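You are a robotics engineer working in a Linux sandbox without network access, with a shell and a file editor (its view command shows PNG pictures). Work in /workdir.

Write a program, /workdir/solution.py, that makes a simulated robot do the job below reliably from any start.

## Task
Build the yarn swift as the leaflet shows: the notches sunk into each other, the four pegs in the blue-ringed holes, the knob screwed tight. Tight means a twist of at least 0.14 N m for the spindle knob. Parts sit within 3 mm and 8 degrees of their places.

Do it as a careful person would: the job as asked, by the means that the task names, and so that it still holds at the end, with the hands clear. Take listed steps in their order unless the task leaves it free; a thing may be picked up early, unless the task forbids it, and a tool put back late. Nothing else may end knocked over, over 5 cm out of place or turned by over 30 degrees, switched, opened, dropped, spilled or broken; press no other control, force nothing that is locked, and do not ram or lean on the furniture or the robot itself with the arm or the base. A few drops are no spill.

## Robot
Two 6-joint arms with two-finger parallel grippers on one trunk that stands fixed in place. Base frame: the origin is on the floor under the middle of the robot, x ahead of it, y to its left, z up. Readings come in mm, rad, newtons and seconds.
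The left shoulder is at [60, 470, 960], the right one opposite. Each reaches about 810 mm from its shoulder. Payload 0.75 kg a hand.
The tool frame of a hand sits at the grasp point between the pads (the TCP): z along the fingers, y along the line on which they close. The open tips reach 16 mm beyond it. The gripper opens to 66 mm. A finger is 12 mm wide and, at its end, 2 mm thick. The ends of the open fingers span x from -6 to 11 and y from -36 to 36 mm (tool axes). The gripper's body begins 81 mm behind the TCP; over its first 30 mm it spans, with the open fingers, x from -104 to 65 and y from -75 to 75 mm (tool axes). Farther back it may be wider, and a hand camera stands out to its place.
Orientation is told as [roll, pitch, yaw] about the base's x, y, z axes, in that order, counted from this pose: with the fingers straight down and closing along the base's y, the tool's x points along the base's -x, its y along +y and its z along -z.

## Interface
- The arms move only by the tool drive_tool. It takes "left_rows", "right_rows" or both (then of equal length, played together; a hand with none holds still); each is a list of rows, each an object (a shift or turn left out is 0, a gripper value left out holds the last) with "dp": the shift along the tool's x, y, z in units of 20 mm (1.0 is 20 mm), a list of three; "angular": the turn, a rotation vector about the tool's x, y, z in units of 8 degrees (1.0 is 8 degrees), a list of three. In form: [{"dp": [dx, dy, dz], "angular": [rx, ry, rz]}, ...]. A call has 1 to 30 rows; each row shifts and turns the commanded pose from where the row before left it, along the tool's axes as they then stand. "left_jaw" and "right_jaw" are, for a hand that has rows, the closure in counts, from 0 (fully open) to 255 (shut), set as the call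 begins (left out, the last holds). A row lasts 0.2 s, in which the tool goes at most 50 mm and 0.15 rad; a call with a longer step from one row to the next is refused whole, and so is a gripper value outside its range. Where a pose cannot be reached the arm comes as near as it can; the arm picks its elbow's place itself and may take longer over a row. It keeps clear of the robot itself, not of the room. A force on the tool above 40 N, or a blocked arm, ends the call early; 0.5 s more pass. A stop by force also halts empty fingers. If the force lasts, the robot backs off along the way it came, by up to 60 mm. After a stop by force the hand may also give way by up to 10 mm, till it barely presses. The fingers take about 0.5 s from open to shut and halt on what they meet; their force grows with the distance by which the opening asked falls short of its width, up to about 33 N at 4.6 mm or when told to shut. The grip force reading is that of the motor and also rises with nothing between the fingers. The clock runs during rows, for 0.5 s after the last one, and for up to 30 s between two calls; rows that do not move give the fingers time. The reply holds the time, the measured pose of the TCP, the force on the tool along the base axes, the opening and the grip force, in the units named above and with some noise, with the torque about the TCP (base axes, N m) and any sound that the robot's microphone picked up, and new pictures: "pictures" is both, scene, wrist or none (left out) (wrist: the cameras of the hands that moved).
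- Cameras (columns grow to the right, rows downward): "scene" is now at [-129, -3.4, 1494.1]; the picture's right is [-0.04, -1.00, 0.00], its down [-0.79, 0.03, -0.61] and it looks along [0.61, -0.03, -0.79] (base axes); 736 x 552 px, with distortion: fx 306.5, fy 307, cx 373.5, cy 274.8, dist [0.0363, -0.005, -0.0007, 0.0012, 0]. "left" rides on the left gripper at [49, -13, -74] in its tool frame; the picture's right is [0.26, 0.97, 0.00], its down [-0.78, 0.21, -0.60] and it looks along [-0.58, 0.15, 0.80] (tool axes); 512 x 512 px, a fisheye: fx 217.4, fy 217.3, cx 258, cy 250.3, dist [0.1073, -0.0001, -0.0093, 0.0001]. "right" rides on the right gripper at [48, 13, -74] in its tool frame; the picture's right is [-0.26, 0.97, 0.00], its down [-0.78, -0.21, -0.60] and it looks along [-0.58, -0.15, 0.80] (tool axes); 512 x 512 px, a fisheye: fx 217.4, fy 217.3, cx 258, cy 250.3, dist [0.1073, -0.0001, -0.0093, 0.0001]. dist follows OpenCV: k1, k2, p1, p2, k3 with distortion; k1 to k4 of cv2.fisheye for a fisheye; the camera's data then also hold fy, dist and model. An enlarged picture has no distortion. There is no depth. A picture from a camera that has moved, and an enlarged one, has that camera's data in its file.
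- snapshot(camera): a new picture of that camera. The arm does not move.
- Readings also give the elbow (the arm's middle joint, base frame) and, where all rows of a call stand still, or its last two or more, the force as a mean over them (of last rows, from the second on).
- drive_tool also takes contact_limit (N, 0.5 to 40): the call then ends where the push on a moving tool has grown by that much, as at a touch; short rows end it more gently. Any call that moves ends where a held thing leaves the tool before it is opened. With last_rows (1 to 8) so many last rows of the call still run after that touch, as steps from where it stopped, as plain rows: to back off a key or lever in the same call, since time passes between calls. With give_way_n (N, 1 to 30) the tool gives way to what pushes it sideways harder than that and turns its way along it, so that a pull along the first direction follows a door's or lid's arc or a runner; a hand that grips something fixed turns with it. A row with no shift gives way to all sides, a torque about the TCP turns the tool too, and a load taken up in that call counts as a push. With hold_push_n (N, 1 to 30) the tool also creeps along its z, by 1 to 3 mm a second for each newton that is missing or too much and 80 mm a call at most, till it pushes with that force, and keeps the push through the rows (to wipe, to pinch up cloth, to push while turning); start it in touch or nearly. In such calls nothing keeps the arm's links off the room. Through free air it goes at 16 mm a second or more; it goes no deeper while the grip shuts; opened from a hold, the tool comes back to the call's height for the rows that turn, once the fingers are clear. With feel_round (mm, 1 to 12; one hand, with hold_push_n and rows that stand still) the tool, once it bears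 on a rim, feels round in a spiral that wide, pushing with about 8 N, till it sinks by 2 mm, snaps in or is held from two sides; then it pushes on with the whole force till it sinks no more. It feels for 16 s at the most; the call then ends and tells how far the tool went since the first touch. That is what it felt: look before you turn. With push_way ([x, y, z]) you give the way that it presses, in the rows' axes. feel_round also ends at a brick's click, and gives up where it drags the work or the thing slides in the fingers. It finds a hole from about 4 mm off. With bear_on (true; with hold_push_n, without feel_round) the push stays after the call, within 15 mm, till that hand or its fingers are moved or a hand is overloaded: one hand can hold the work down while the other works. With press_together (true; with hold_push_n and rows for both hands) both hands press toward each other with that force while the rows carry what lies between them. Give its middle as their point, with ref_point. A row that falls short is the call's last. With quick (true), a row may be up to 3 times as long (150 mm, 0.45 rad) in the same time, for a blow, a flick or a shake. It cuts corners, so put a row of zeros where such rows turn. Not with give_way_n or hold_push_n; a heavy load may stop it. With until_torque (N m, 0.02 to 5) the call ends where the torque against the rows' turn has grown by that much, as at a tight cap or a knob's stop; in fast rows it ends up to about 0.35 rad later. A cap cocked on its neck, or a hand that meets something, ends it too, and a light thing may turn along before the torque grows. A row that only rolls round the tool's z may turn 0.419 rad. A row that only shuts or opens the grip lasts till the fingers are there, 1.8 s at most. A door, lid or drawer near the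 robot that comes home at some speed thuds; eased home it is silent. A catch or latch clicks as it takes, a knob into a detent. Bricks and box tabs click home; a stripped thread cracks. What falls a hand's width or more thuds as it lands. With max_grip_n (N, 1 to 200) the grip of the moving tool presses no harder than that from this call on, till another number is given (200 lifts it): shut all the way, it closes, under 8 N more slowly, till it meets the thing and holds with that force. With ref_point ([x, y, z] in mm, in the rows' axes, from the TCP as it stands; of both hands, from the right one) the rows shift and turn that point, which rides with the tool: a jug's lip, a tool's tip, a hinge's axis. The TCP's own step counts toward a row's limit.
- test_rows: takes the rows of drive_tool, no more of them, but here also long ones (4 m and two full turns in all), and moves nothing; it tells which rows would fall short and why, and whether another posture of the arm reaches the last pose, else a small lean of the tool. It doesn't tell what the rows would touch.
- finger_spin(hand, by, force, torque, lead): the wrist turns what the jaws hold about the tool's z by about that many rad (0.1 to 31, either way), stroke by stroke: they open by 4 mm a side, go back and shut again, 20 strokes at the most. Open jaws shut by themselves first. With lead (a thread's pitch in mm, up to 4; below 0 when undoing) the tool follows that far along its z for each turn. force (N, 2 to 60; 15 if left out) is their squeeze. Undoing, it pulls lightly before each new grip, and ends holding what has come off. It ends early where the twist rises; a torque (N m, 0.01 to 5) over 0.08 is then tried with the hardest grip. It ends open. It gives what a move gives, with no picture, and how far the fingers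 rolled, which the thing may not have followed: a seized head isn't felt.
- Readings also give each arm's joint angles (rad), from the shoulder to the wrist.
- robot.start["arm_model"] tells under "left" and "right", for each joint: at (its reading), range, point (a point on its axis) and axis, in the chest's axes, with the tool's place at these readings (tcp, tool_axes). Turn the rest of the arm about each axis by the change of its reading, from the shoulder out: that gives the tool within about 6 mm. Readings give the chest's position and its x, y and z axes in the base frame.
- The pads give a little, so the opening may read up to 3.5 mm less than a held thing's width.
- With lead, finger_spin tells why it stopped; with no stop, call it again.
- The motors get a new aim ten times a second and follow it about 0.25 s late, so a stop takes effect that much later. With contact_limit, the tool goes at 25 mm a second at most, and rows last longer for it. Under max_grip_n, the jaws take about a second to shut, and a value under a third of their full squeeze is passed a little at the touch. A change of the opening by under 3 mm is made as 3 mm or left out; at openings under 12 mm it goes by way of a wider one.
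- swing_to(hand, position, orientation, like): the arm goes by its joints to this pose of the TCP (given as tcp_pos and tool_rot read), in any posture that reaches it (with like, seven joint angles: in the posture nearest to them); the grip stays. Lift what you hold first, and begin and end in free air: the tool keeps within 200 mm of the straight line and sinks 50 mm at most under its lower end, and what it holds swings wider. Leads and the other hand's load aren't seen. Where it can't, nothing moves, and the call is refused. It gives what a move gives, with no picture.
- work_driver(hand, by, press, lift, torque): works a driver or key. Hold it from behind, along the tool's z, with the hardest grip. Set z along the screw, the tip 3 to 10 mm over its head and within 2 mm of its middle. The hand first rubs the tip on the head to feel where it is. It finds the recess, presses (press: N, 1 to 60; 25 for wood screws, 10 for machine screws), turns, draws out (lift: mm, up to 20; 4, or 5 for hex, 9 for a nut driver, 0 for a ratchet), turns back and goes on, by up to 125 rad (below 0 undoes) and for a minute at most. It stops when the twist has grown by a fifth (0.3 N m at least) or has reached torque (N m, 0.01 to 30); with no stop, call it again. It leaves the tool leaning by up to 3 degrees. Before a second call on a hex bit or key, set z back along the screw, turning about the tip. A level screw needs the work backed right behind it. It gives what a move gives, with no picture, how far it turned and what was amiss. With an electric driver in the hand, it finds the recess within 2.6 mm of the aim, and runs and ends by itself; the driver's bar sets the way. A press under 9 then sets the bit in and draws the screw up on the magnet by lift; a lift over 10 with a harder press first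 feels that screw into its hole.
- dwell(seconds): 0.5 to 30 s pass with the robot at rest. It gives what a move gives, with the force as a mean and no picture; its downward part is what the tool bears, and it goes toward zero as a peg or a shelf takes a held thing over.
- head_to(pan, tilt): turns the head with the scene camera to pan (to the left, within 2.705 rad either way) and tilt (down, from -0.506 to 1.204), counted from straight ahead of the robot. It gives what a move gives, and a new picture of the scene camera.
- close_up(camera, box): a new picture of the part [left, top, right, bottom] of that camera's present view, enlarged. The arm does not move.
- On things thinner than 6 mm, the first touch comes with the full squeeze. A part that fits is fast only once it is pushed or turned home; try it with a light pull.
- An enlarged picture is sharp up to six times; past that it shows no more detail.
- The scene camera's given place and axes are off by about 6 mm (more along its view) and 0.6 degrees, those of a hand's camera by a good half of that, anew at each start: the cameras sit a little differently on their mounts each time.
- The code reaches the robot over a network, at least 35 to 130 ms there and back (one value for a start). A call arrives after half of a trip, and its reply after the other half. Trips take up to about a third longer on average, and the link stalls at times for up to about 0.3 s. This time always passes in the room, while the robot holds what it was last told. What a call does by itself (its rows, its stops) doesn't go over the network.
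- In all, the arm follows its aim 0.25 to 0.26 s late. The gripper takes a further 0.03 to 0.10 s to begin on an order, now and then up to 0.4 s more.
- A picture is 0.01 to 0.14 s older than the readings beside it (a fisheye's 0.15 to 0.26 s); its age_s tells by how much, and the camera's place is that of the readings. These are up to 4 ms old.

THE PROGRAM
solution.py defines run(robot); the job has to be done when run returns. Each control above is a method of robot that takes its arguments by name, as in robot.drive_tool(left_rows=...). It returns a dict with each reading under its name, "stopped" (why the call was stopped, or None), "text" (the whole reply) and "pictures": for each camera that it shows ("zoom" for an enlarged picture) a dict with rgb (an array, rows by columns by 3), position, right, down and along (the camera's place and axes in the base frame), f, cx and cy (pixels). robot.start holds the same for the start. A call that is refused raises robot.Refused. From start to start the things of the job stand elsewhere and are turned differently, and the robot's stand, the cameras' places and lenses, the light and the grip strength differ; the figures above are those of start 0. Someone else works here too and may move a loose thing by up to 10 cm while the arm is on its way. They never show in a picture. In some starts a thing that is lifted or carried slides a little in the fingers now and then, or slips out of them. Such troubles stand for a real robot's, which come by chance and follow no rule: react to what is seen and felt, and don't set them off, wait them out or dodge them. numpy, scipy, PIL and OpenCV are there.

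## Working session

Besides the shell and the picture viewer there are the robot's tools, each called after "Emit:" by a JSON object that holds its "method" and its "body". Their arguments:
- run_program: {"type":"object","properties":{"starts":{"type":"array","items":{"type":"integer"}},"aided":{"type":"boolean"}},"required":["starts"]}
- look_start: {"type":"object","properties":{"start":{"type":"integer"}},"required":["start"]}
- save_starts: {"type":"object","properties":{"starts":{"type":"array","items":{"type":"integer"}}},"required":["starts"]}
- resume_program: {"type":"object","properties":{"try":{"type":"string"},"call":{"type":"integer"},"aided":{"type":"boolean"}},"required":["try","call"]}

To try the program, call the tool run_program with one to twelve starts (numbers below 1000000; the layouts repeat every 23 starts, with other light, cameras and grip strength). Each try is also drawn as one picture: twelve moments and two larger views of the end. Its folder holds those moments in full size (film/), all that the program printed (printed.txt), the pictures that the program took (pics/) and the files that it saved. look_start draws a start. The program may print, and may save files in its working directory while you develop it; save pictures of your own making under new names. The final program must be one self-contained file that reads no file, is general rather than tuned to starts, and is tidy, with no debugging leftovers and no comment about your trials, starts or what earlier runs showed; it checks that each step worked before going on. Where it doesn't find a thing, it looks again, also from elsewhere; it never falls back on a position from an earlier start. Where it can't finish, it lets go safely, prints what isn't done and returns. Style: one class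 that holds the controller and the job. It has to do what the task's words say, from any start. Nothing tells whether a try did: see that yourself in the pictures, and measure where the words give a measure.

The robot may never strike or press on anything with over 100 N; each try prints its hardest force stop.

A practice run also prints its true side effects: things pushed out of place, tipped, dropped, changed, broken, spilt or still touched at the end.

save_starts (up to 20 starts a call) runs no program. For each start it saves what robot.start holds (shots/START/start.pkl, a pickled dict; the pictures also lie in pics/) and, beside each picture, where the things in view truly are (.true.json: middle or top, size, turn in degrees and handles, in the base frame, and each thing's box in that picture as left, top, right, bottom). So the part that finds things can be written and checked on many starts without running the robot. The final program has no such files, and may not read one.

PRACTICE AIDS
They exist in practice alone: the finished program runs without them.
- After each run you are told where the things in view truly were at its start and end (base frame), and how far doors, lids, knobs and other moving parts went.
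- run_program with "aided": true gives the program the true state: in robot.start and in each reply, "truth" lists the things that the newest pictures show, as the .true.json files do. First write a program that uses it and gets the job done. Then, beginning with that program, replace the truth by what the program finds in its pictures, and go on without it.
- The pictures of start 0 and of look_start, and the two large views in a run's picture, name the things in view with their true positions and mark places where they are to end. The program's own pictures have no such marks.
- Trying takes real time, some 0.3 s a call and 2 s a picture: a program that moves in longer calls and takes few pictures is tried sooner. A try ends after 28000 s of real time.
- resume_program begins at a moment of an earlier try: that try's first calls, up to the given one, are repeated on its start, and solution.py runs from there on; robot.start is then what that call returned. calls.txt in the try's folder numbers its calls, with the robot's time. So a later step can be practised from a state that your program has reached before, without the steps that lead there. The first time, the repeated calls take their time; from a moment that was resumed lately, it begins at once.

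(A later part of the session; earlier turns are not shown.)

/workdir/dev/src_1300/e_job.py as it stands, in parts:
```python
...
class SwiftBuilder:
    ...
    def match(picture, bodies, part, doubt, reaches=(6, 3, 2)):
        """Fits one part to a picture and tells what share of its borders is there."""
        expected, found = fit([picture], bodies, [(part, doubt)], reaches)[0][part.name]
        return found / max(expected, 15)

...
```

Emit:
{"method": "run_program", "body": {"starts": [148,152], "aided": true}}

```text
start 148: the program ran to its end; ended at 505 s after 190 calls; force stops 0; side effects: none; picture: runs/061_start148/film.png
truly, at the start (base frame, mm): long swift foot middle [497.0, -104.0, 785.0], turned -92.0 degrees; short swift foot middle [378.0, -71.0, 750.0], turned -83.0 degrees; tall spacer middle [574.0, -135.0, 755.0], turned -155.0 degrees; lower swift arm middle [417.0, 396.0, 749.0], turned 24.0 degrees; upper swift arm middle [448.0, 208.0, 749.0], turned -2.0 degrees; nylon washer middle [525.0, -410.0, 745.0], turned -145.0 degrees; skein peg middle [601.0, -286.0, 802.0], turned -90.0 degrees; skein peg middle [601.0, -329.0, 802.0], turned -90.0 degrees; skein peg middle [601.0, -372.0, 802.0], turned -90.0 degrees; skein peg middle [600.0, -415.0, 802.0], turned -90.0 degrees; yarn guide post middle [600.0, -458.0, 810.0], turned -90.0 degrees; spindle knob middle [324.0, -295.0, 751.0], turned -129.0 degrees; peg block middle [601.0, -372.0, 752.0], turned -90.0 degrees; swift leaflet middle [756.0, 51.0, 873.0], turned -93.0 degrees
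truly, at the end (base frame, mm): long swift foot middle [497.0, -104.0, 785.0], turned -92.0 degrees; short swift foot middle [303.0, -16.0, 750.0], turned -90.0 degrees; tall spacer middle [574.0, -135.0, 755.0], turned -155.0 degrees; lower swift arm middle [417.0, 396.0, 749.0], turned 24.0 degrees; upper swift arm middle [436.0, 178.0, 749.0], turned -1.0 degrees; nylon washer middle [525.0, -410.0, 745.0], turned -145.0 degrees; skein peg middle [601.0, -286.0, 802.0], turned -90.0 degrees; skein peg middle [601.0, -329.0, 802.0], turned -90.0 degrees; skein peg middle [601.0, -372.0, 802.0], turned -90.0 degrees; skein peg middle [600.0, -415.0, 802.0], turned -90.0 degrees; yarn guide post middle [600.0, -458.0, 810.0], turned -90.0 degrees; spindle knob middle [324.0, -295.0, 751.0], turned -129.0 degrees; swift leaflet middle [756.0, 51.0, 873.0], turned -93.0 degrees

start 152: the program ran to its end; ended at 509 s after 193 calls; force stops 1, the hardest at 48 N; side effects: none; picture: runs/061_start152/film.png
truly, at the start (base frame, mm): long swift foot middle [432.0, 10.0, 785.0], turned -162.0 degrees; short swift foot middle [416.0, 179.0, 750.0], turned -157.0 degrees; tall spacer middle [411.0, -329.0, 755.0], turned 155.0 degrees; lower swift arm middle [422.0, 477.0, 749.0], turned -154.0 degrees; upper swift arm middle [526.0, 325.0, 749.0], turned 3.0 degrees; nylon washer middle [587.0, -91.0, 745.0], turned -81.0 degrees; skein peg middle [522.0, -284.0, 802.0], turned -64.0 degrees; skein peg middle [542.0, -323.0, 802.0], turned -64.0 degrees; skein peg middle [561.0, -361.0, 802.0], turned -64.0 degrees; skein peg middle [580.0, -400.0, 802.0], turned -64.0 degrees; yarn guide post middle [599.0, -438.0, 810.0], turned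 -64.0 degrees; spindle knob middle [481.0, -105.0, 751.0], turned -54.0 degrees; peg block middle [561.0, -361.0, 752.0], turned -64.0 degrees
truly, at the end (base frame, mm): long swift foot middle [432.0, 10.0, 785.0], turned -162.0 degrees; short swift foot middle [385.0, 190.0, 750.0], turned -166.0 degrees; tall spacer middle [411.0, -329.0, 755.0], turned 155.0 degrees; lower swift arm middle [422.0, 477.0, 749.0], turned -154.0 degrees; upper swift arm middle [433.0, 300.0, 749.0], turned -165.0 degrees; nylon washer middle [587.0, -91.0, 745.0], turned -81.0 degrees; skein peg middle [522.0, -284.0, 802.0], turned -64.0 degrees; skein peg middle [542.0, -323.0, 802.0], turned -64.0 degrees; skein peg middle [561.0, -361.0, 802.0], turned -64.0 degrees; skein peg middle [580.0, -400.0, 802.0], turned -64.0 degrees; yarn guide post middle [599.0, -438.0, 810.0], turned -64.0 degrees; spindle knob middle [481.0, -105.0, 751.0], turned -54.0 degrees
```

```bash
cd /workdir && cat > dev/insp.py <<'E'
import sys,re
for run in sys.argv[1:]:
    L=open(f'/workdir/runs/{run}/out.txt').read().split('\n')
    for i,l in enumerate(L):
        if 'INSPECT' in l:
            n=l.split()[0]; best={}
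            for m in L[:i]:
                g=re.match(re.escape(n)+r'   locate .* None \[(\S+) (\S+)\] .* at \[\S+ \S+ (\d+)\]',m)
                if g: best[g[3]]=max(best.get(g[3],(-999,)),(round((float(g[1])-.7)*float(g[2])),float(g[1]),int(float(g[2]))))
            print(l,best)
        elif 'SETBACK' in l or '  !' in l or 'TAKE' in l: print(l[:170])
E
python dev/insp.py 061_start148 061_start152
```

```text
[31] INSPECT long foot [-0.0 -0.0 1.0] -> [-0.0 -0.0 1.0] {'740': (59, 1.0, 198), '758': (-29, 0.54, 183)}
[36] INSPECT short foot [-0.0 0.0 1.0] -> [-0.0 0.0 1.0] {'740': (50, 1.0, 168), '758': (-37, 0.47, 161), '760': (25, 0.85, 166)}
[39] INSPECT lower arm [0.0 -0.0 1.0] -> [0.0 -0.0 1.0] {'740': (85, 0.99, 294), '755': (-37, 0.51, 194), '758': (38, 0.89, 201)}
[41] INSPECT upper arm [0.0 0.0 1.0] -> [0.0 0.0 1.0] {'740': (86, 1.0, 288), '755': (-43, 0.48, 195), '758': (38, 0.89, 199)}
[41] TAKE short foot right cost 0.7 at [-50 -0 9] z [0.00 0.00 1.00] cpu 17
[72] INSPECT short foot [0.0 -0.0 1.0] -> [0.0 0.0 -1.0] {'740': (29, 0.88, 163), '758': (-9, 0.65, 178), '760': (47, 1.0, 157)}
[85] INSPECT short foot [-0.0 0.0 1.0] -> [-0.0 -0.0 -1.0] {'740': (29, 0.87, 168), '760': (47, 1.0, 158)}
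[85] TAKE short foot left cost 0.7 at [50 -0 9] z [0.00 0.00 1.00] cpu 28
[120] INSPECT short foot [-0.0 -0.0 1.0] -> [-0.0 -0.0 1.0] {'740': (48, 1.0, 161), '758': (14, 0.78, 176), '760': (31, 0.9, 157)}
[120] TAKE upper arm left cost 0.7 at [-50 -0 7] z [0.00 0.00 1.00] cpu 33
[147] INSPECT upper arm [0.0 -0.0 1.0] -> [0.0 0.0 -1.0] {'740': (5, 0.72, 251), '755': (-32, 0.49, 154), '758': (44, 0.99, 151)}
[160] INSPECT upper arm [-0.0 0.0 -1.0] -> [0.0 0.0 -1.0] {'758': (45, 1.0, 150), '740': (10, 0.74, 248), '755': (-22, 0.56, 155)}
[160] TAKE upper arm right cost 0.8 at [50 0 6] z [-0.21 -0.00 0.98] cpu 44
[190] INSPECT upper arm [0.0 0.0 1.0] -> [-0.0 -0.0 1.0] {'740': (85, 0.99, 293), '755': (-43, 0.48, 197), '758': (40, 0.9, 200)}
[32] INSPECT long foot [0.0 0.0 1.0] -> [0.0 0.0 1.0] {'740': (45, 0.93, 197), '758': (-32, 0.51, 168)}
[37] INSPECT short foot [-0.0 -0.0 1.0] -> [-0.0 -0.0 1.0] {'740': (44, 1.0, 147), '758': (-38, 0.46, 160), '760': (29, 0.91, 140)}
[39] INSPECT lower arm [-0.0 -0.0 1.0] -> [-0.0 -0.0 1.0] {'740': (83, 0.99, 287), '755': (-37, 0.51, 194), '758': (36, 0.88, 198)}
[41] INSPECT upper arm [-0.0 -0.0 1.0] -> [-0.0 -0.0 1.0] {'740': (86, 0.99, 297), '755': (-45, 0.47, 196), '758': (40, 0.9, 198)}
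[41] TAKE short foot left cost 0.7 at [-50 -0 9] z [0.00 0.00 1.00] cpu 16
[74] INSPECT short foot [-0.0 0.0 1.0] -> [-0.0 0.0 -1.0] {'740': (11, 0.76, 176), '758': (-40, 0.47, 174), '760': (39, 0.93, 168)}
[87] INSPECT short foot [0.0 0.0 1.0] -> [0.0 0.0 -1.0] {'740': (12, 0.77, 177), '758': (-37, 0.48, 169), '760': (41, 0.95, 165)}
[87] TAKE short foot right cost 0.7 at [-50 0 9] z [0.00 -0.00 1.00] cpu 27
[121] INSPECT short foot [0.0 -0.0 1.0] -> [-0.0 0.0 1.0] {'740': (51, 1.0, 171), '758': (-41, 0.45, 164), '760': (26, 0.85, 170)}
[121] TAKE upper arm left cost 0.7 at [-50 0 7] z [0.00 -0.00 1.00] cpu 32
[145]   ! drive_tool ['stops so far: 1, the hardest at 48 N', 'stopped in row 1 (right hand): the force on the tool passed its limit at 48 N (the readings are from after 
[146]   ! swing_to ['stops so far: 1, the hardest at 48 N']
[147]   ! drive_tool ['stops so far: 1, the hardest at 48 N']
[149]   ! drive_tool ['stops so far: 1, the hardest at 48 N']
[150]   ! drive_tool ['stops so far: 1, the hardest at 48 N']
[151] INSPECT upper arm [0.0 -0.0 1.0] -> [0.0 0.0 -1.0] {'740': (35, 0.82, 288), '755': (-22, 0.59, 201), '758': (56, 1.0, 187)}
[152]   ! swing_to ['stops so far: 1, the hardest at 48 N']
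[153]   ! drive_tool ['stops so far: 1, the hardest at 48 N']
[154]   ! drive_tool ['stops so far: 1, the hardest at 48 N']
[155]   ! swing_to ['stops so far: 1, the hardest at 48 N']
[156]   ! drive_tool ['stops so far: 1, the hardest at 48 N']
[157]   ! drive_tool ['stops so far: 1, the hardest at 48 N']
[162]   ! drive_tool ['stops so far: 1, the hardest at 48 N']
[163]   ! drive_tool ['stops so far: 1, the hardest at 48 N']
[164] INSPECT upper arm [-0.0 0.0 1.0] -> [-0.0 -0.0 -1.0] {'740': (34, 0.82, 287), '755': (-29, 0.56, 204), '758': (56, 1.0, 188)}
[164] TAKE upper arm right cost 0.8 at [50 -0 6] z [-0.21 0.00 0.98] cpu 45
[165]   ! drive_tool ['stops so far: 1, the hardest at 48 N']
[167]   ! drive_tool ['stops so far: 1, the hardest at 48 N']
[169]   ! drive_tool ['stops so far: 1, the hardest at 48 N']
[170]   ! drive_tool ['stops so far: 1, the hardest at 48 N']
[171]   ! drive_tool ['stops so far: 1, the hardest at 48 N']
[172]   ! drive_tool ['stops so far: 1, the hardest at 48 N']
[174]   ! drive_tool ['stops so far: 1, the hardest at 48 N']
[175]   ! drive_tool ['stops so far: 1, the hardest at 48 N']
[176]   ! drive_tool ['stops so far: 1, the hardest at 48 N']
[177]   ! drive_tool ['stops so far: 1, the hardest at 48 N']
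[178]   ! drive_tool ['stops so far: 1, the hardest at 48 N']
[179]   ! drive_tool ['stops so far: 1, the hardest at 48 N']
[180]   ! drive_tool ['stops so far: 1, the hardest at 48 N']
[181]   ! drive_tool ['stops so far: 1, the hardest at 48 N']
[182]   ! drive_tool ['stops so far: 1, the hardest at 48 N']
[183]   ! drive_tool ['stops so far: 1, the hardest at 48 N']
[184]   ! drive_tool ['stops so far: 1, the hardest at 48 N']
[185]   ! drive_tool ['stops so far: 1, the hardest at 48 N']
[187]   ! drive_tool ['stops so far: 1, the hardest at 48 N']
[188]   ! drive_tool ['stops so far: 1, the hardest at 48 N']
[189]   ! drive_tool ['stops so far: 1, the hardest at 48 N']
[190]   ! drive_tool ['stops so far: 1, the hardest at 48 N']
[192]   ! drive_tool ['stops so far: 1, the hardest at 48 N']
[193] INSPECT upper arm [-0.0 0.0 1.0] -> [-0.0 0.0 1.0] {'740': (83, 0.99, 286), '758': (36, 0.88, 202), '755': (-42, 0.48, 192)}
```

```bash
cd /workdir && ls && ls dev src && wc -l src/* && cat dev/mk.sh && cat dev/brief.sh && cat dev/sub.py
```

```text
dev
pics
runs
shots
solution.py
src
start0
dev:
base.py
brief.sh
cal.pkl
col.py
dry.py
exp.py
exp_survey.py
insp.py
lay.py
mk.sh
mont.py
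rect.py
replay.py
src_0050
src_1300
src_1445
src_2120
states.py
sub.py
t1.py
t10.py
t11.py
t12.py
t13.py
t14.py
t15.py
t16.py
t17.py
t18.py
t19.py
t2.py
t20.py
t21.py
t22.py
t3.py
t4.py
t5.py
t6.py
t7.py
t8.py
t9.py
viz.py
x1.py
x10.py
x11.py
x12.py
x13.py
x14.py
x2.py
x3.py
x4.py
x5.py
x6.py
x7.py
x8.py
x9.py

src:
a_head.py
b_arm.py
c_find.py
d_plan.py
e_job.py
f_job.py
   478 src/a_head.py
   143 src/b_arm.py
    89 src/c_find.py
   214 src/d_plan.py
   495 src/e_job.py
   568 src/f_job.py
  1987 total
#!/bin/bash
cd /workdir; cat src/[a-z]_*.py "$@" > solution.py; python -c "import ast;ast.parse(open('solution.py').read())"
#!/bin/bash
grep -hE "STEP|SETBACK|SLIDE|TWIST|LOWERED|RELEASE|PRESSED|END|  locate (peg|post)" runs/$1/out.txt | awk '/STEP/{printf "\n%s %s %s %s:", $1,$3,$4,($4=="t"?"":"")} /LOWERED/{printf " L%s",$3} /TWIST/{printf " tw"} /SLIDE/{printf " sl"} /PRESSED/{printf " P%s",$3} /SETBACK/{printf " !!"} /RELEASE/{match($0,/\[[^]]*\]$/); split(substr($0,RSTART+1,RLENGTH-2),a," "); printf " R(%s %s %s)",a[1],a[2],a[3]} /locate/{match($0,/\[[0-9.]+ [0-9.]+\] \[[^]]*\]/); last=substr($0,RSTART,RLENGTH)} /END/{printf "\n%s\n",$0}'
import glob
def sub(old,new):
    hits=[f for f in sorted(glob.glob('/workdir/src/[a-z]_*.py')) for _ in range(open(f).read().count(old))]
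    assert len(hits)==1,(old,hits)
    s=open(hits[0]).read(); open(hits[0],'w').write(s.replace(old,new))
```

```bash
cd /workdir && grep -n "" runs/061_start152/out.txt | grep -v "stops so far" | awk -F: '{print}' | grep -nE "" | sed -n '1,5p' >/dev/null; grep -n -m1 -E "48" runs/061_start152/calls.txt; grep -n -E "^ *(13[5-9]|14[0-9]|15[0-2]) " runs/061_start152/out.txt | cut -c1-260 | head -40
```

```text
48:48 135.2 s drive_tool
```

```bash
cd /workdir && cat src/b_arm.py src/d_plan.py
```

```text
# ---------------------------------------------------------------- arms

JOINT_AXES = np.eye(3)[[2, 1, 1, 0, 1, 0]]
JOINT_PACE = np.array([0.05, 0.06, 0.09, 0.1, 0.1, 0.1])
FLANGE = rigid(turn=(0, np.pi / 2, 0))

# How far each joint trails its command: its droop and its friction, and how both grow with its load.
LAGS = np.array([[0, 0, 2, 0], [-10, -43, 13, 13], [-9, 0, 7, 0], [0, 0, 2.5, 0], [0, 0, 2.5, 0], [0, 0, 2, 0]]) / 1000
LAG_SIGMAS = np.array([[4, 0, 1, 0], [8, 15, 4, 4], [8, 0, 3, 0], [4, 5, 2, 0], [4, 5, 1.5, 0], [4, 0, 1.5, 0]]) / 1000

# How far the arm may differ from its readings: joint zeros, joint sag, base, tool, and a local rest.
ERROR_SIGMAS = np.array([[0.025, 0.025, 0.025, 0.035, 0.035, 0.08], [0.02] * 6, [12, 12, 3, 0.005, 0.005, 0.005],
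                         [1, 1, 1, 0.006, 0.006, 0.006], [0.8, 0.8, 0.8, 0.003, 0.003, 0.003]])


def read_pose(reply, side):
    pose = rigid(reply[side + '_tcp_pos'])
    pose[:3, :3] = Rotation.from_euler('xyz', reply[side + '_tool_rot']).as_matrix() @ TOOL_DOWN
    return pose


def chain(arm, joints):
    """The tool's pose, the joints' axes and the joints' places at these angles."""
    pose, axes, points = rigid(arm.shoulder), [], []
    for axis, angle, length in zip(JOINT_AXES, joints, arm.lengths):
        axes.append(pose[:3, :3] @ axis)
        points.append(pose[:3, 3].copy())
        pose = pose @ rigid(turn=axis * angle)
        pose[:3, 3] += length * pose[:3, 0]
    return pose @ FLANGE, np.array(axes), np.array(points)


def solve(arm, poses):
    """The joint angles, elbow up, for one tool pose or many."""
    _, upper, fore, _, _, hand = arm.lengths
    x, y, z = np.moveaxis(poses[..., :3, 3] - hand * poses[..., :3, 2] - arm.shoulder, -1, 0)
    swing = np.arctan2(y, x)
    bend = np.arccos(np.clip((x * x + y * y + z * z - upper ** 2 - fore ** 2) / (2 * upper * fore), -1, 1))
    lift = -np.arctan2(z, np.hypot(x, y)) - np.arctan2(fore * np.sin(bend), upper + fore * np.cos(bend))
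    forearm = Rotation.from_euler('ZY', np.stack([swing, lift + bend], -1)).as_matrix()
    rest = np.swapaxes(forearm, -1, -2) @ poses[..., :3, :3] @ FLANGE[:3, :3].T
    return np.stack([swing, lift, bend, np.arctan2(rest[..., 1, 0], -rest[..., 2, 0]),
                     np.arccos(np.clip(rest[..., 0, 0], -1, 1)), np.arctan2(rest[..., 0, 1], rest[..., 0, 2])], -1)


def make_arm(start, side):
    model, chest = start['arm_model'][side], np.array(start['chest position'])
    points, tcp = np.array(model['point'])[JOINTS] + chest, np.array(model['tcp']) + chest
    upper, fore, hand = np.linalg.norm(np.diff([points[1], points[2], points[4], tcp], axis=0), axis=1)
    arm = SimpleNamespace(side=side, shoulder=points[1], lengths=(0, upper, fore, 0, 0, hand))
    arm.joints = solve(arm, read_pose(start, side))
    sense = np.sign((chain(arm, arm.joints)[1] * np.array(model['axis'])[JOINTS]).sum(1))
    travel = (np.array(model['range'])[JOINTS].T - np.array(model['at'])[JOINTS]) * sense
    arm.lowest, arm.highest = np.sort(arm.joints + travel, axis=0)
    arm.lowest[[2, 4]] = 0.2
    arm.command = arm.joints
    arm.lags, arm.lag_doubt = LAGS.copy(), np.eye(4) * LAG_SIGMAS[:, None] ** 2
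    arm.errors, arm.doubt, arm.seen_at = np.zeros((5, 6)), np.diag(ERROR_SIGMAS.ravel() ** 2), arm.joints
    arm.hand = frame(side, [box('unknown', -110, 24, -90, 90, -140, -78), box('unknown', -110, -100, -90, 90, -78, -60),
                            box('unknown', -50, 50, -50, 50, -hand - 40, -140)])
    arm.forearm = frame('forearm', [box('unknown', -50, fore + 40, -50, 50, -50, 50)])
    arm.hand.pose = read_pose(start, side)
    arm.camera = frame('camera', parent=arm.hand)
    arm.mount = inverse(arm.hand.pose) @ given_pose(start['pictures'][side])
    arm.camera.pose = arm.mount.copy()
    arm.fingers = [finger(sign, arm.hand) for sign in (1, -1)]
    arm.gap, arm.shut = start[side + '_finger_gap'], False
    arm.held = arm.held_gap = arm.hold = arm.source = None
    return arm


def error_terms(arm, joints):
    """At these readings: each joint's error, each joint's load, the base's error, the tool's error,
    and the share of the last picture's local rest that still holds."""
    zero, sag, base, tool, local = arm.errors
    pose, axes, points = chain(arm, joints)
    load = -np.cross(axes, carry(pose, (0, 0, -150)) - points)[:, 2] / 500
    share = np.exp(-np.sum((joints - arm.seen_at) ** 2) / 0.5)
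    tip = tool + share * local
    return (zero + sag * load, load, rigid(arm.shoulder + base[:3], base[3:]) @ rigid(-arm.shoulder),
            rigid(tip[:3], tip[3:]), share)


def true_pose(arm, joints):
    offset, _, base, tip, _ = error_terms(arm, joints)
    return base @ chain(arm, joints + offset)[0] @ tip


def readings_for(arm, goal):
    """The joint readings at which the tool truly has this pose."""
    joints = solve(arm, goal)
    for _ in range(3):
        offset, _, base, tip, _ = error_terms(arm, joints)
        joints = solve(arm, inverse(base) @ goal @ inverse(tip)) - offset
    return joints


def error_slopes(arm):
    """How the tool's pose, in its own axes, follows each of the arm's errors."""
    offset, load, *_ = error_terms(arm, arm.joints)
    pose, axes, points = chain(arm, arm.joints + offset)
    by_joint = np.vstack([np.cross(axes, pose[:3, 3] - points).T, axes.T])
    by_base = np.eye(6)
    by_base[:3, 3:] = np.cross(np.eye(3), pose[:3, 3] - arm.shoulder).T
    to_tool = np.kron(np.eye(2), pose[:3, :3].T)
    return np.hstack([to_tool @ np.hstack([by_joint, by_joint * load, by_base]), np.eye(6), np.eye(6)])


def lag_terms(arm, joints, way):
    load = error_terms(arm, joints)[1] - (0, 0.7, 0.55, 0, 0, 0)
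    return np.column_stack([np.ones(6), load, way * np.ones(6), way * load])


def command_for(arm, joints, way):
    """The command under which the joints come to rest at these readings, each moving the given way."""
    return joints + (lag_terms(arm, joints, way) * arm.lags).sum(1)


def learn_lags(arm, before, way):
    """Takes in how far the joints have stayed behind their command after a move through free air."""
    terms, travelled = lag_terms(arm, arm.joints, way), np.abs(arm.joints - before)
    missed = arm.command - arm.joints - (terms * arm.lags).sum(1)
    arm.lag_doubt[:, 0, 0] += (0.0008 + 0.003 * min(travelled.max(), 1)) ** 2
    cross = np.einsum('jab,jb->ja', arm.lag_doubt, terms)
    gain = cross / ((cross * terms).sum(1) + (0.002 + 0.003 * min(travelled.max(), 1)) ** 2)[:, None]
    gain *= ((way * missed > 0) | ((way != 0) & (travelled > 0.0015)))[:, None]
    arm.lags = arm.lags + gain * missed[:, None]
    arm.lag_doubt -= gain[:, :, None] * cross[:, None]


def rows_through(poses):
    steps = [twist_of(inverse(a) @ b) for a, b in zip(poses, poses[1:])]
    return [{'dp': (step[:3] / 20).round(6).tolist(), 'angular': (step[3:] / (8 * DEG)).round(6).tolist()}
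            for step in steps]


def between(start, end, step, turn=0.1):
    """Poses along the straight way, without its start."""
    shift, rotation = end[:3, 3] - start[:3, 3], turn_of(inverse(start) @ end)
    count = int(max(np.linalg.norm(shift) / step, np.linalg.norm(rotation) / turn)) + 1
    return [rigid(shift * k / count) @ start @ rigid(turn=rotation * k / count) for k in range(1, count + 1)]


# ---------------------------------------------------------------- room to move

PINCH = np.array([1.0, 0.0, 8.0])
TIPS = np.array([[-2.3, 0.0, 16.2], [8.1, 0.0, 16.2]])
FULL_GAP = 66.0
FINGER_BALLS = np.array([(x, y, z, radius) for xs, y, z, radius in (
    ((0.5, 5.5), 1.0, 13.5, 2.5), ((-2, 7), 2.5, 6, 3.5), ((-3, 6), 5, -2, 5), ((-4, 6), 7.5, -12, 7.5),
    ((-6, 8), 13, -27, 12), ((-9, 9), 20, -46, 16), ((-12, 8), 22, -68, 18)) for x in xs])
HAND_BALLS = np.array([(x, y, -99, 19) for x in (-15, 15) for y in (-58, -29, 0, 29, 58)] + [
    (47, -10, -90, 21), (47, 10, -90, 21), (-78, -12, -106, 27), (-78, 12, -106, 27), (-50, 0, -122, 32),
    (0, 0, -140, 45), (0, 0, -200, 45)], float)


def finger_balls(gap):
    balls = FINGER_BALLS + (0, gap / 2, 0, 0)
    return np.vstack([balls, balls * (1, -1, 1, 1)])


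def part_balls(part):
    """Balls (x, y, z, radius) that roughly fill a part, in its own axes."""
    balls = []
    for solid in part.solids:
        low, high = solid.corners.min(0), solid.corners.max(0)
        radius = max((high - low).min() / 2, 4.0)
        counts = np.ceil((high - low) / (2.5 * radius)).astype(int)
        steps = [np.linspace(a + radius, b - radius, n) if n > 1 else [(a + b) / 2] for a, b, n in zip(low, high, counts)]
        balls += [(*point, radius) for point in itertools.product(*steps)]
    return np.array(balls)


def spread_balls(poses, balls):
    """The balls as each of these poses carries them."""
    centres = np.einsum('kij,nj->kni', poses[:, :3, :3], balls[:, :3]) + poses[:, None, :3, 3]
    return np.dstack([centres, np.broadcast_to(balls[:, 3], centres.shape[:2])])


def balls_of(part):
    return spread_balls(world(part)[None], part_balls(part))


def arm_balls(arm, poses):
    """The hand without its fingers, and the forearm, at each of these tool poses."""
    swing, lift = solve(arm, poses).T[:2]
    way = np.column_stack([np.cos(swing) * np.cos(lift), np.sin(swing) * np.cos(lift), -np.sin(lift)])
    hand = spread_balls(poses, HAND_BALLS)
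    elbow = np.column_stack([arm.shoulder + arm.lengths[1] * way, np.full(len(poses), 40.0)])
    share = np.array([0.2, 0.4, 0.6, 0.8, 1.0])[:, None]
    return np.hstack([hand, hand[:, -1:] * (1 - share) + elbow[:, None] * share])


def room(balls, bodies, enough=30.0):
    """For each set of balls, the least distance to any of the bodies, up to enough."""
    least = np.full(balls.shape[:2], enough)
    for body in bodies:
        local = carry(inverse(world(body)), balls[..., :3])
        reach = balls[..., 3:] + enough
        near = ((local > body.low - reach) & (local < body.high + reach)).all(-1)
        for solid in body.solids if near.any() else ():
            low, high = solid.corners.min(0), solid.corners.max(0)
            beyond = np.abs(local[near] - (low + high) / 2) - (high - low) / 2
            if solid.kind != 'wedge':
                beyond = np.column_stack([np.hypot(*local[near].T[:2]) - high[0], beyond[:, 2]])
            distance = np.linalg.norm(np.maximum(beyond, 0), axis=1) + np.minimum(beyond.max(1), 0)
            least[near] = np.minimum(least[near], distance - balls[near][:, 3])
    return least.min(1)


def strain(arm, poses):
    """How awkward each tool pose is for the arm; inf where it is out of reach."""
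    joints = solve(arm, inverse(error_terms(arm, arm.joints)[2]) @ poses) - arm.errors[0]
    margin = np.minimum(joints - arm.lowest, arm.highest - joints)
    cost = 12 * np.maximum(0.85 - joints[..., 2], 0) ** 2 + 3 * np.maximum(0.55 - margin[..., 5], 0)
    cost += 3 * np.maximum(0.7 - joints[..., 4], 0) + 0.3 * np.maximum(np.abs(joints[..., 3]) - 0.7, 0)
    cost += 12 * (np.maximum(1 - margin / (0.2, 0.08, 0.2, 0.3, 0.3, 0.3), 0) ** 2).sum(-1)
    return np.where((margin > 0.03).all(-1), cost, np.inf)


def crowding(distance, wanted):
    return np.where(distance > 0, 3 * np.maximum(1 - distance / wanted, 0) ** 2, np.inf)


def grip_at(point, heading, lean, up):
    """A tool that pinches this point; if it leans, it is raised till its tips reach no deeper for that."""
    pose = tool_pose(point, heading, lean) @ rigid(-PINCH)
    dip = ((point - carry(pose, TIPS)) @ up).max()
    return moved(pose, max(dip - (TIPS[0, 2] - PINCH[2]), 0) * up)


def is_bar(part):
    return part.name.endswith(('foot', 'arm'))


def is_stick(part):
    return part.name.startswith(('peg', 'post'))


def is_peg(part):
    return part.name.startswith('peg')


def width_of(part):
    return 14.0 if is_stick(part) else part.high[1] - part.low[1]


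def rolled(bar, quarters):
    """A turn of a bar about its long middle line."""
    return rigid(bar.top / 2 * UP, (quarters * np.pi / 2, 0, 0)) @ rigid(-bar.top / 2 * UP)


def rests_of(part):
    """The ways a part can rest on the table: its pose about the middle of its footprint, and its size there."""
    (x0, _, _), (x1, _, height), width = part.low, part.high, width_of(part)
    rests = [] if is_stick(part) else [(rigid((-(x0 + x1) / 2, 0, 0)), (x1 - x0, width, min(height, 24)))]
    if is_stick(part) or part.name in ('spacer', 'knob'):
        rests.append((rigid((-height / 2, 0, width / 2), (0, np.pi / 2, 0)), (height, width, width)))
    for quarters in (1, -1, 2)[:2 if part.name == 'long foot' else 3 * is_bar(part)]:
        size = (x1 - x0, width, part.top) if quarters == 2 else (x1 - x0, part.top, width)
        rests.append((rigid((-(x0 + x1) / 2, 0, (size[2] - part.top) / 2)) @ rolled(part, quarters), size))
    return rests


def grips_of(part, to_mount, up=UP):
    """The ways to hold a part that lies with this side up: tool poses in its axes, and how much each is to be avoided."""
    headings, face = np.arange(24) * 15 * DEG, np.eye(4)
    if is_bar(part):
        quarters = round(np.arctan2(-up[1], up[2]) / (np.pi / 2))
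        face, balance = rolled(part, quarters), 34 if part.name == 'long foot' else 0
        height = 16 if quarters % 2 else 14 if to_mount and part.name in ('short foot', 'upper arm') else 11
        ways = [((balance + x, 0, height), heading, lean, (x / (60 if quarters else 30)) ** 2)
                for x in ((0,) if to_mount and not quarters else (-75, -50, -25, 0, 25, 50, 75, 100, -100))
                for heading in (0, np.pi) for lean in (-25, -12, 0, 12, 24, 35, 45) if abs(balance + x) > 30 or not quarters]
    elif up[2] < 0.5:
        points = [(0, 0, z) for z in (24, 86)] if is_stick(part) else [(0, 0, part.high[2] / 2)]
        ways = [(point + 2 * up, heading, sign * lean, 0) for point in points
                for heading, sign in ((0, 1), (np.pi, -1)) for lean in (48, 55, 62, 76, 90, 104, 118, 132)]
    elif is_stick(part):
        ways = [((0, 0, 50), heading, lean, (lean < 20) * 1.0) for heading in headings for lean in (0, 12, 24, 34, 44)]
    elif to_mount and part.name == 'knob':
        ways = [((-PINCH[0] * np.cos(heading), -PINCH[0] * np.sin(heading), 12), heading, 0, 0) for heading in headings]
    else:
        height = {'spacer': 20, 'washer': 9.7, 'knob': 12}[part.name]
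        ways = [((0, 0, height), heading, lean, 0) for heading in headings for lean in (-25, 0, 12, 24, 36, 44, 51)]
    grips = face @ np.array([grip_at(point, heading, lean * DEG, up @ face[:3, :3]) for point, heading, lean, _ in ways])
    leans = np.arccos(np.clip(-grips[:, :3, 2] @ up, -1, 1))
    return grips, np.array([way[3] for way in ways]) + (leans / (35 * DEG)) ** 2


def span_of(part, grip):
    """How thick a part is between the fingers."""
    return part.top if is_bar(part) and abs(grip[2, 1]) > 0.7 else width_of(part)


def turns_of(part):
    """The turns about its own axis that a part may have on its seat."""
    count = 1 if part.name == 'long foot' else 2 if is_bar(part) or part.name == 'post' else 8 if is_peg(part) else 24
    return np.array([flat(0, 0, 0, 2 * np.pi * k / count) for k in range(count)])


def with_twist(cost):
    """The cost of each of a peg's turns. It slides in at every other one, and a twist to the next wedges it."""
    return (cost + np.minimum(np.roll(cost, 1, -1), np.roll(cost, -1, -1))) / 2 + np.tile([np.inf, 0], 4)


def bar_balls(x0, x1, radius, z, yaw=0.0):
    along = np.linspace(x0 + radius, x1 - radius, int((x1 - x0) / 22))
    return np.column_stack([along * np.cos(yaw), along * np.sin(yaw), 0 * along + z, 0 * along + radius])


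def flats(xs, ys, yaws):
    return np.array([flat(x, y, TABLE, yaw) for x in xs for y in ys for yaw in yaws])


# What the swift takes up, in the long foot's axes: its feet, and its arms with the pegs.
FEET = np.vstack([bar_balls(-120, 200, 19, 10), bar_balls(-120, 120, 19, 10, np.pi / 2)])
CROWN = np.vstack([bar_balls(-160, 160, 16, 59, yaw) for yaw in (np.pi / 4, -np.pi / 4)])
SHADE = CROWN * (1, 1, 0.2, 1)

# The steps of the leaflet: what each part sits on, where, and how far above its seat it first meets it.
SEATS = {
    'short foot': ('long foot', flat(0, 0, 0, np.pi / 2), 80), 'spacer': ('long foot', flat(0, 0, 20), 70),
    'lower arm': ('long foot', flat(0, 0, 50, np.pi / 4), 40), 'upper arm': ('lower arm', flat(0, 0, 0, np.pi / 2), 31),
    'washer': ('long foot', flat(0, 0, 68), 22), 'knob': ('long foot', flat(0, 0, 78), 12),
    'peg 1': ('lower arm', flat(RING_RADIUS, 0, 2), 16), 'peg 2': ('lower arm', flat(-RING_RADIUS, 0, 2), 16),
    'peg 3': ('upper arm', flat(RING_RADIUS, 0, 2), 16), 'peg 4': ('upper arm', flat(-RING_RADIUS, 0, 2), 16),
    'post': ('long foot', flat(POST_RADIUS, 0, 4), 16),
}
STEPS = ['overview', 'long foot', *SEATS, 'final check']
SEEK_ORDER = ['block', 'long foot', 'upper arm', 'lower arm', 'short foot', 'spacer', 'washer', 'knob', 'post',
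              'peg 1', 'peg 2', 'peg 3', 'peg 4']


def place_of(name):
    """A part's place in the finished swift, in the long foot's axes."""
    return place_of(SEATS[name][0]) @ SEATS[name][1] if name in SEATS else np.eye(4)


def drop_of(part):
    """How high above its seat the fingers leave a part: a bar may cross under them, a thread hold it up."""
    return {'short foot': 15.5, 'upper arm': 12.0, 'knob': 7.0}.get(part.name, 0.0)


def off_axis(knob):
    """Whether the held knob is too far off the wrist's axis to be screwed on."""
    return np.hypot(*carry(knob.pose, (0, 0, 6))[:2]) > 3 or tilt_of(TOOL_DOWN @ knob.pose[:3, :3]) > 6 * DEG


def in_the_way(part, sites, margin=0.0):
    """For each place of the long foot, whether this part would hinder the work there."""
    clear = room(spread_balls(sites, FEET[:14] if part.name == 'short foot' else FEET), [part])
    if part.name in ('upper arm', 'washer', 'knob'):
        clear = np.minimum(clear, room(spread_balls(sites, SHADE), [part], 60) - (0 if is_bar(part) else 28))
    return clear < margin + (14 if is_bar(part) else 24)
```

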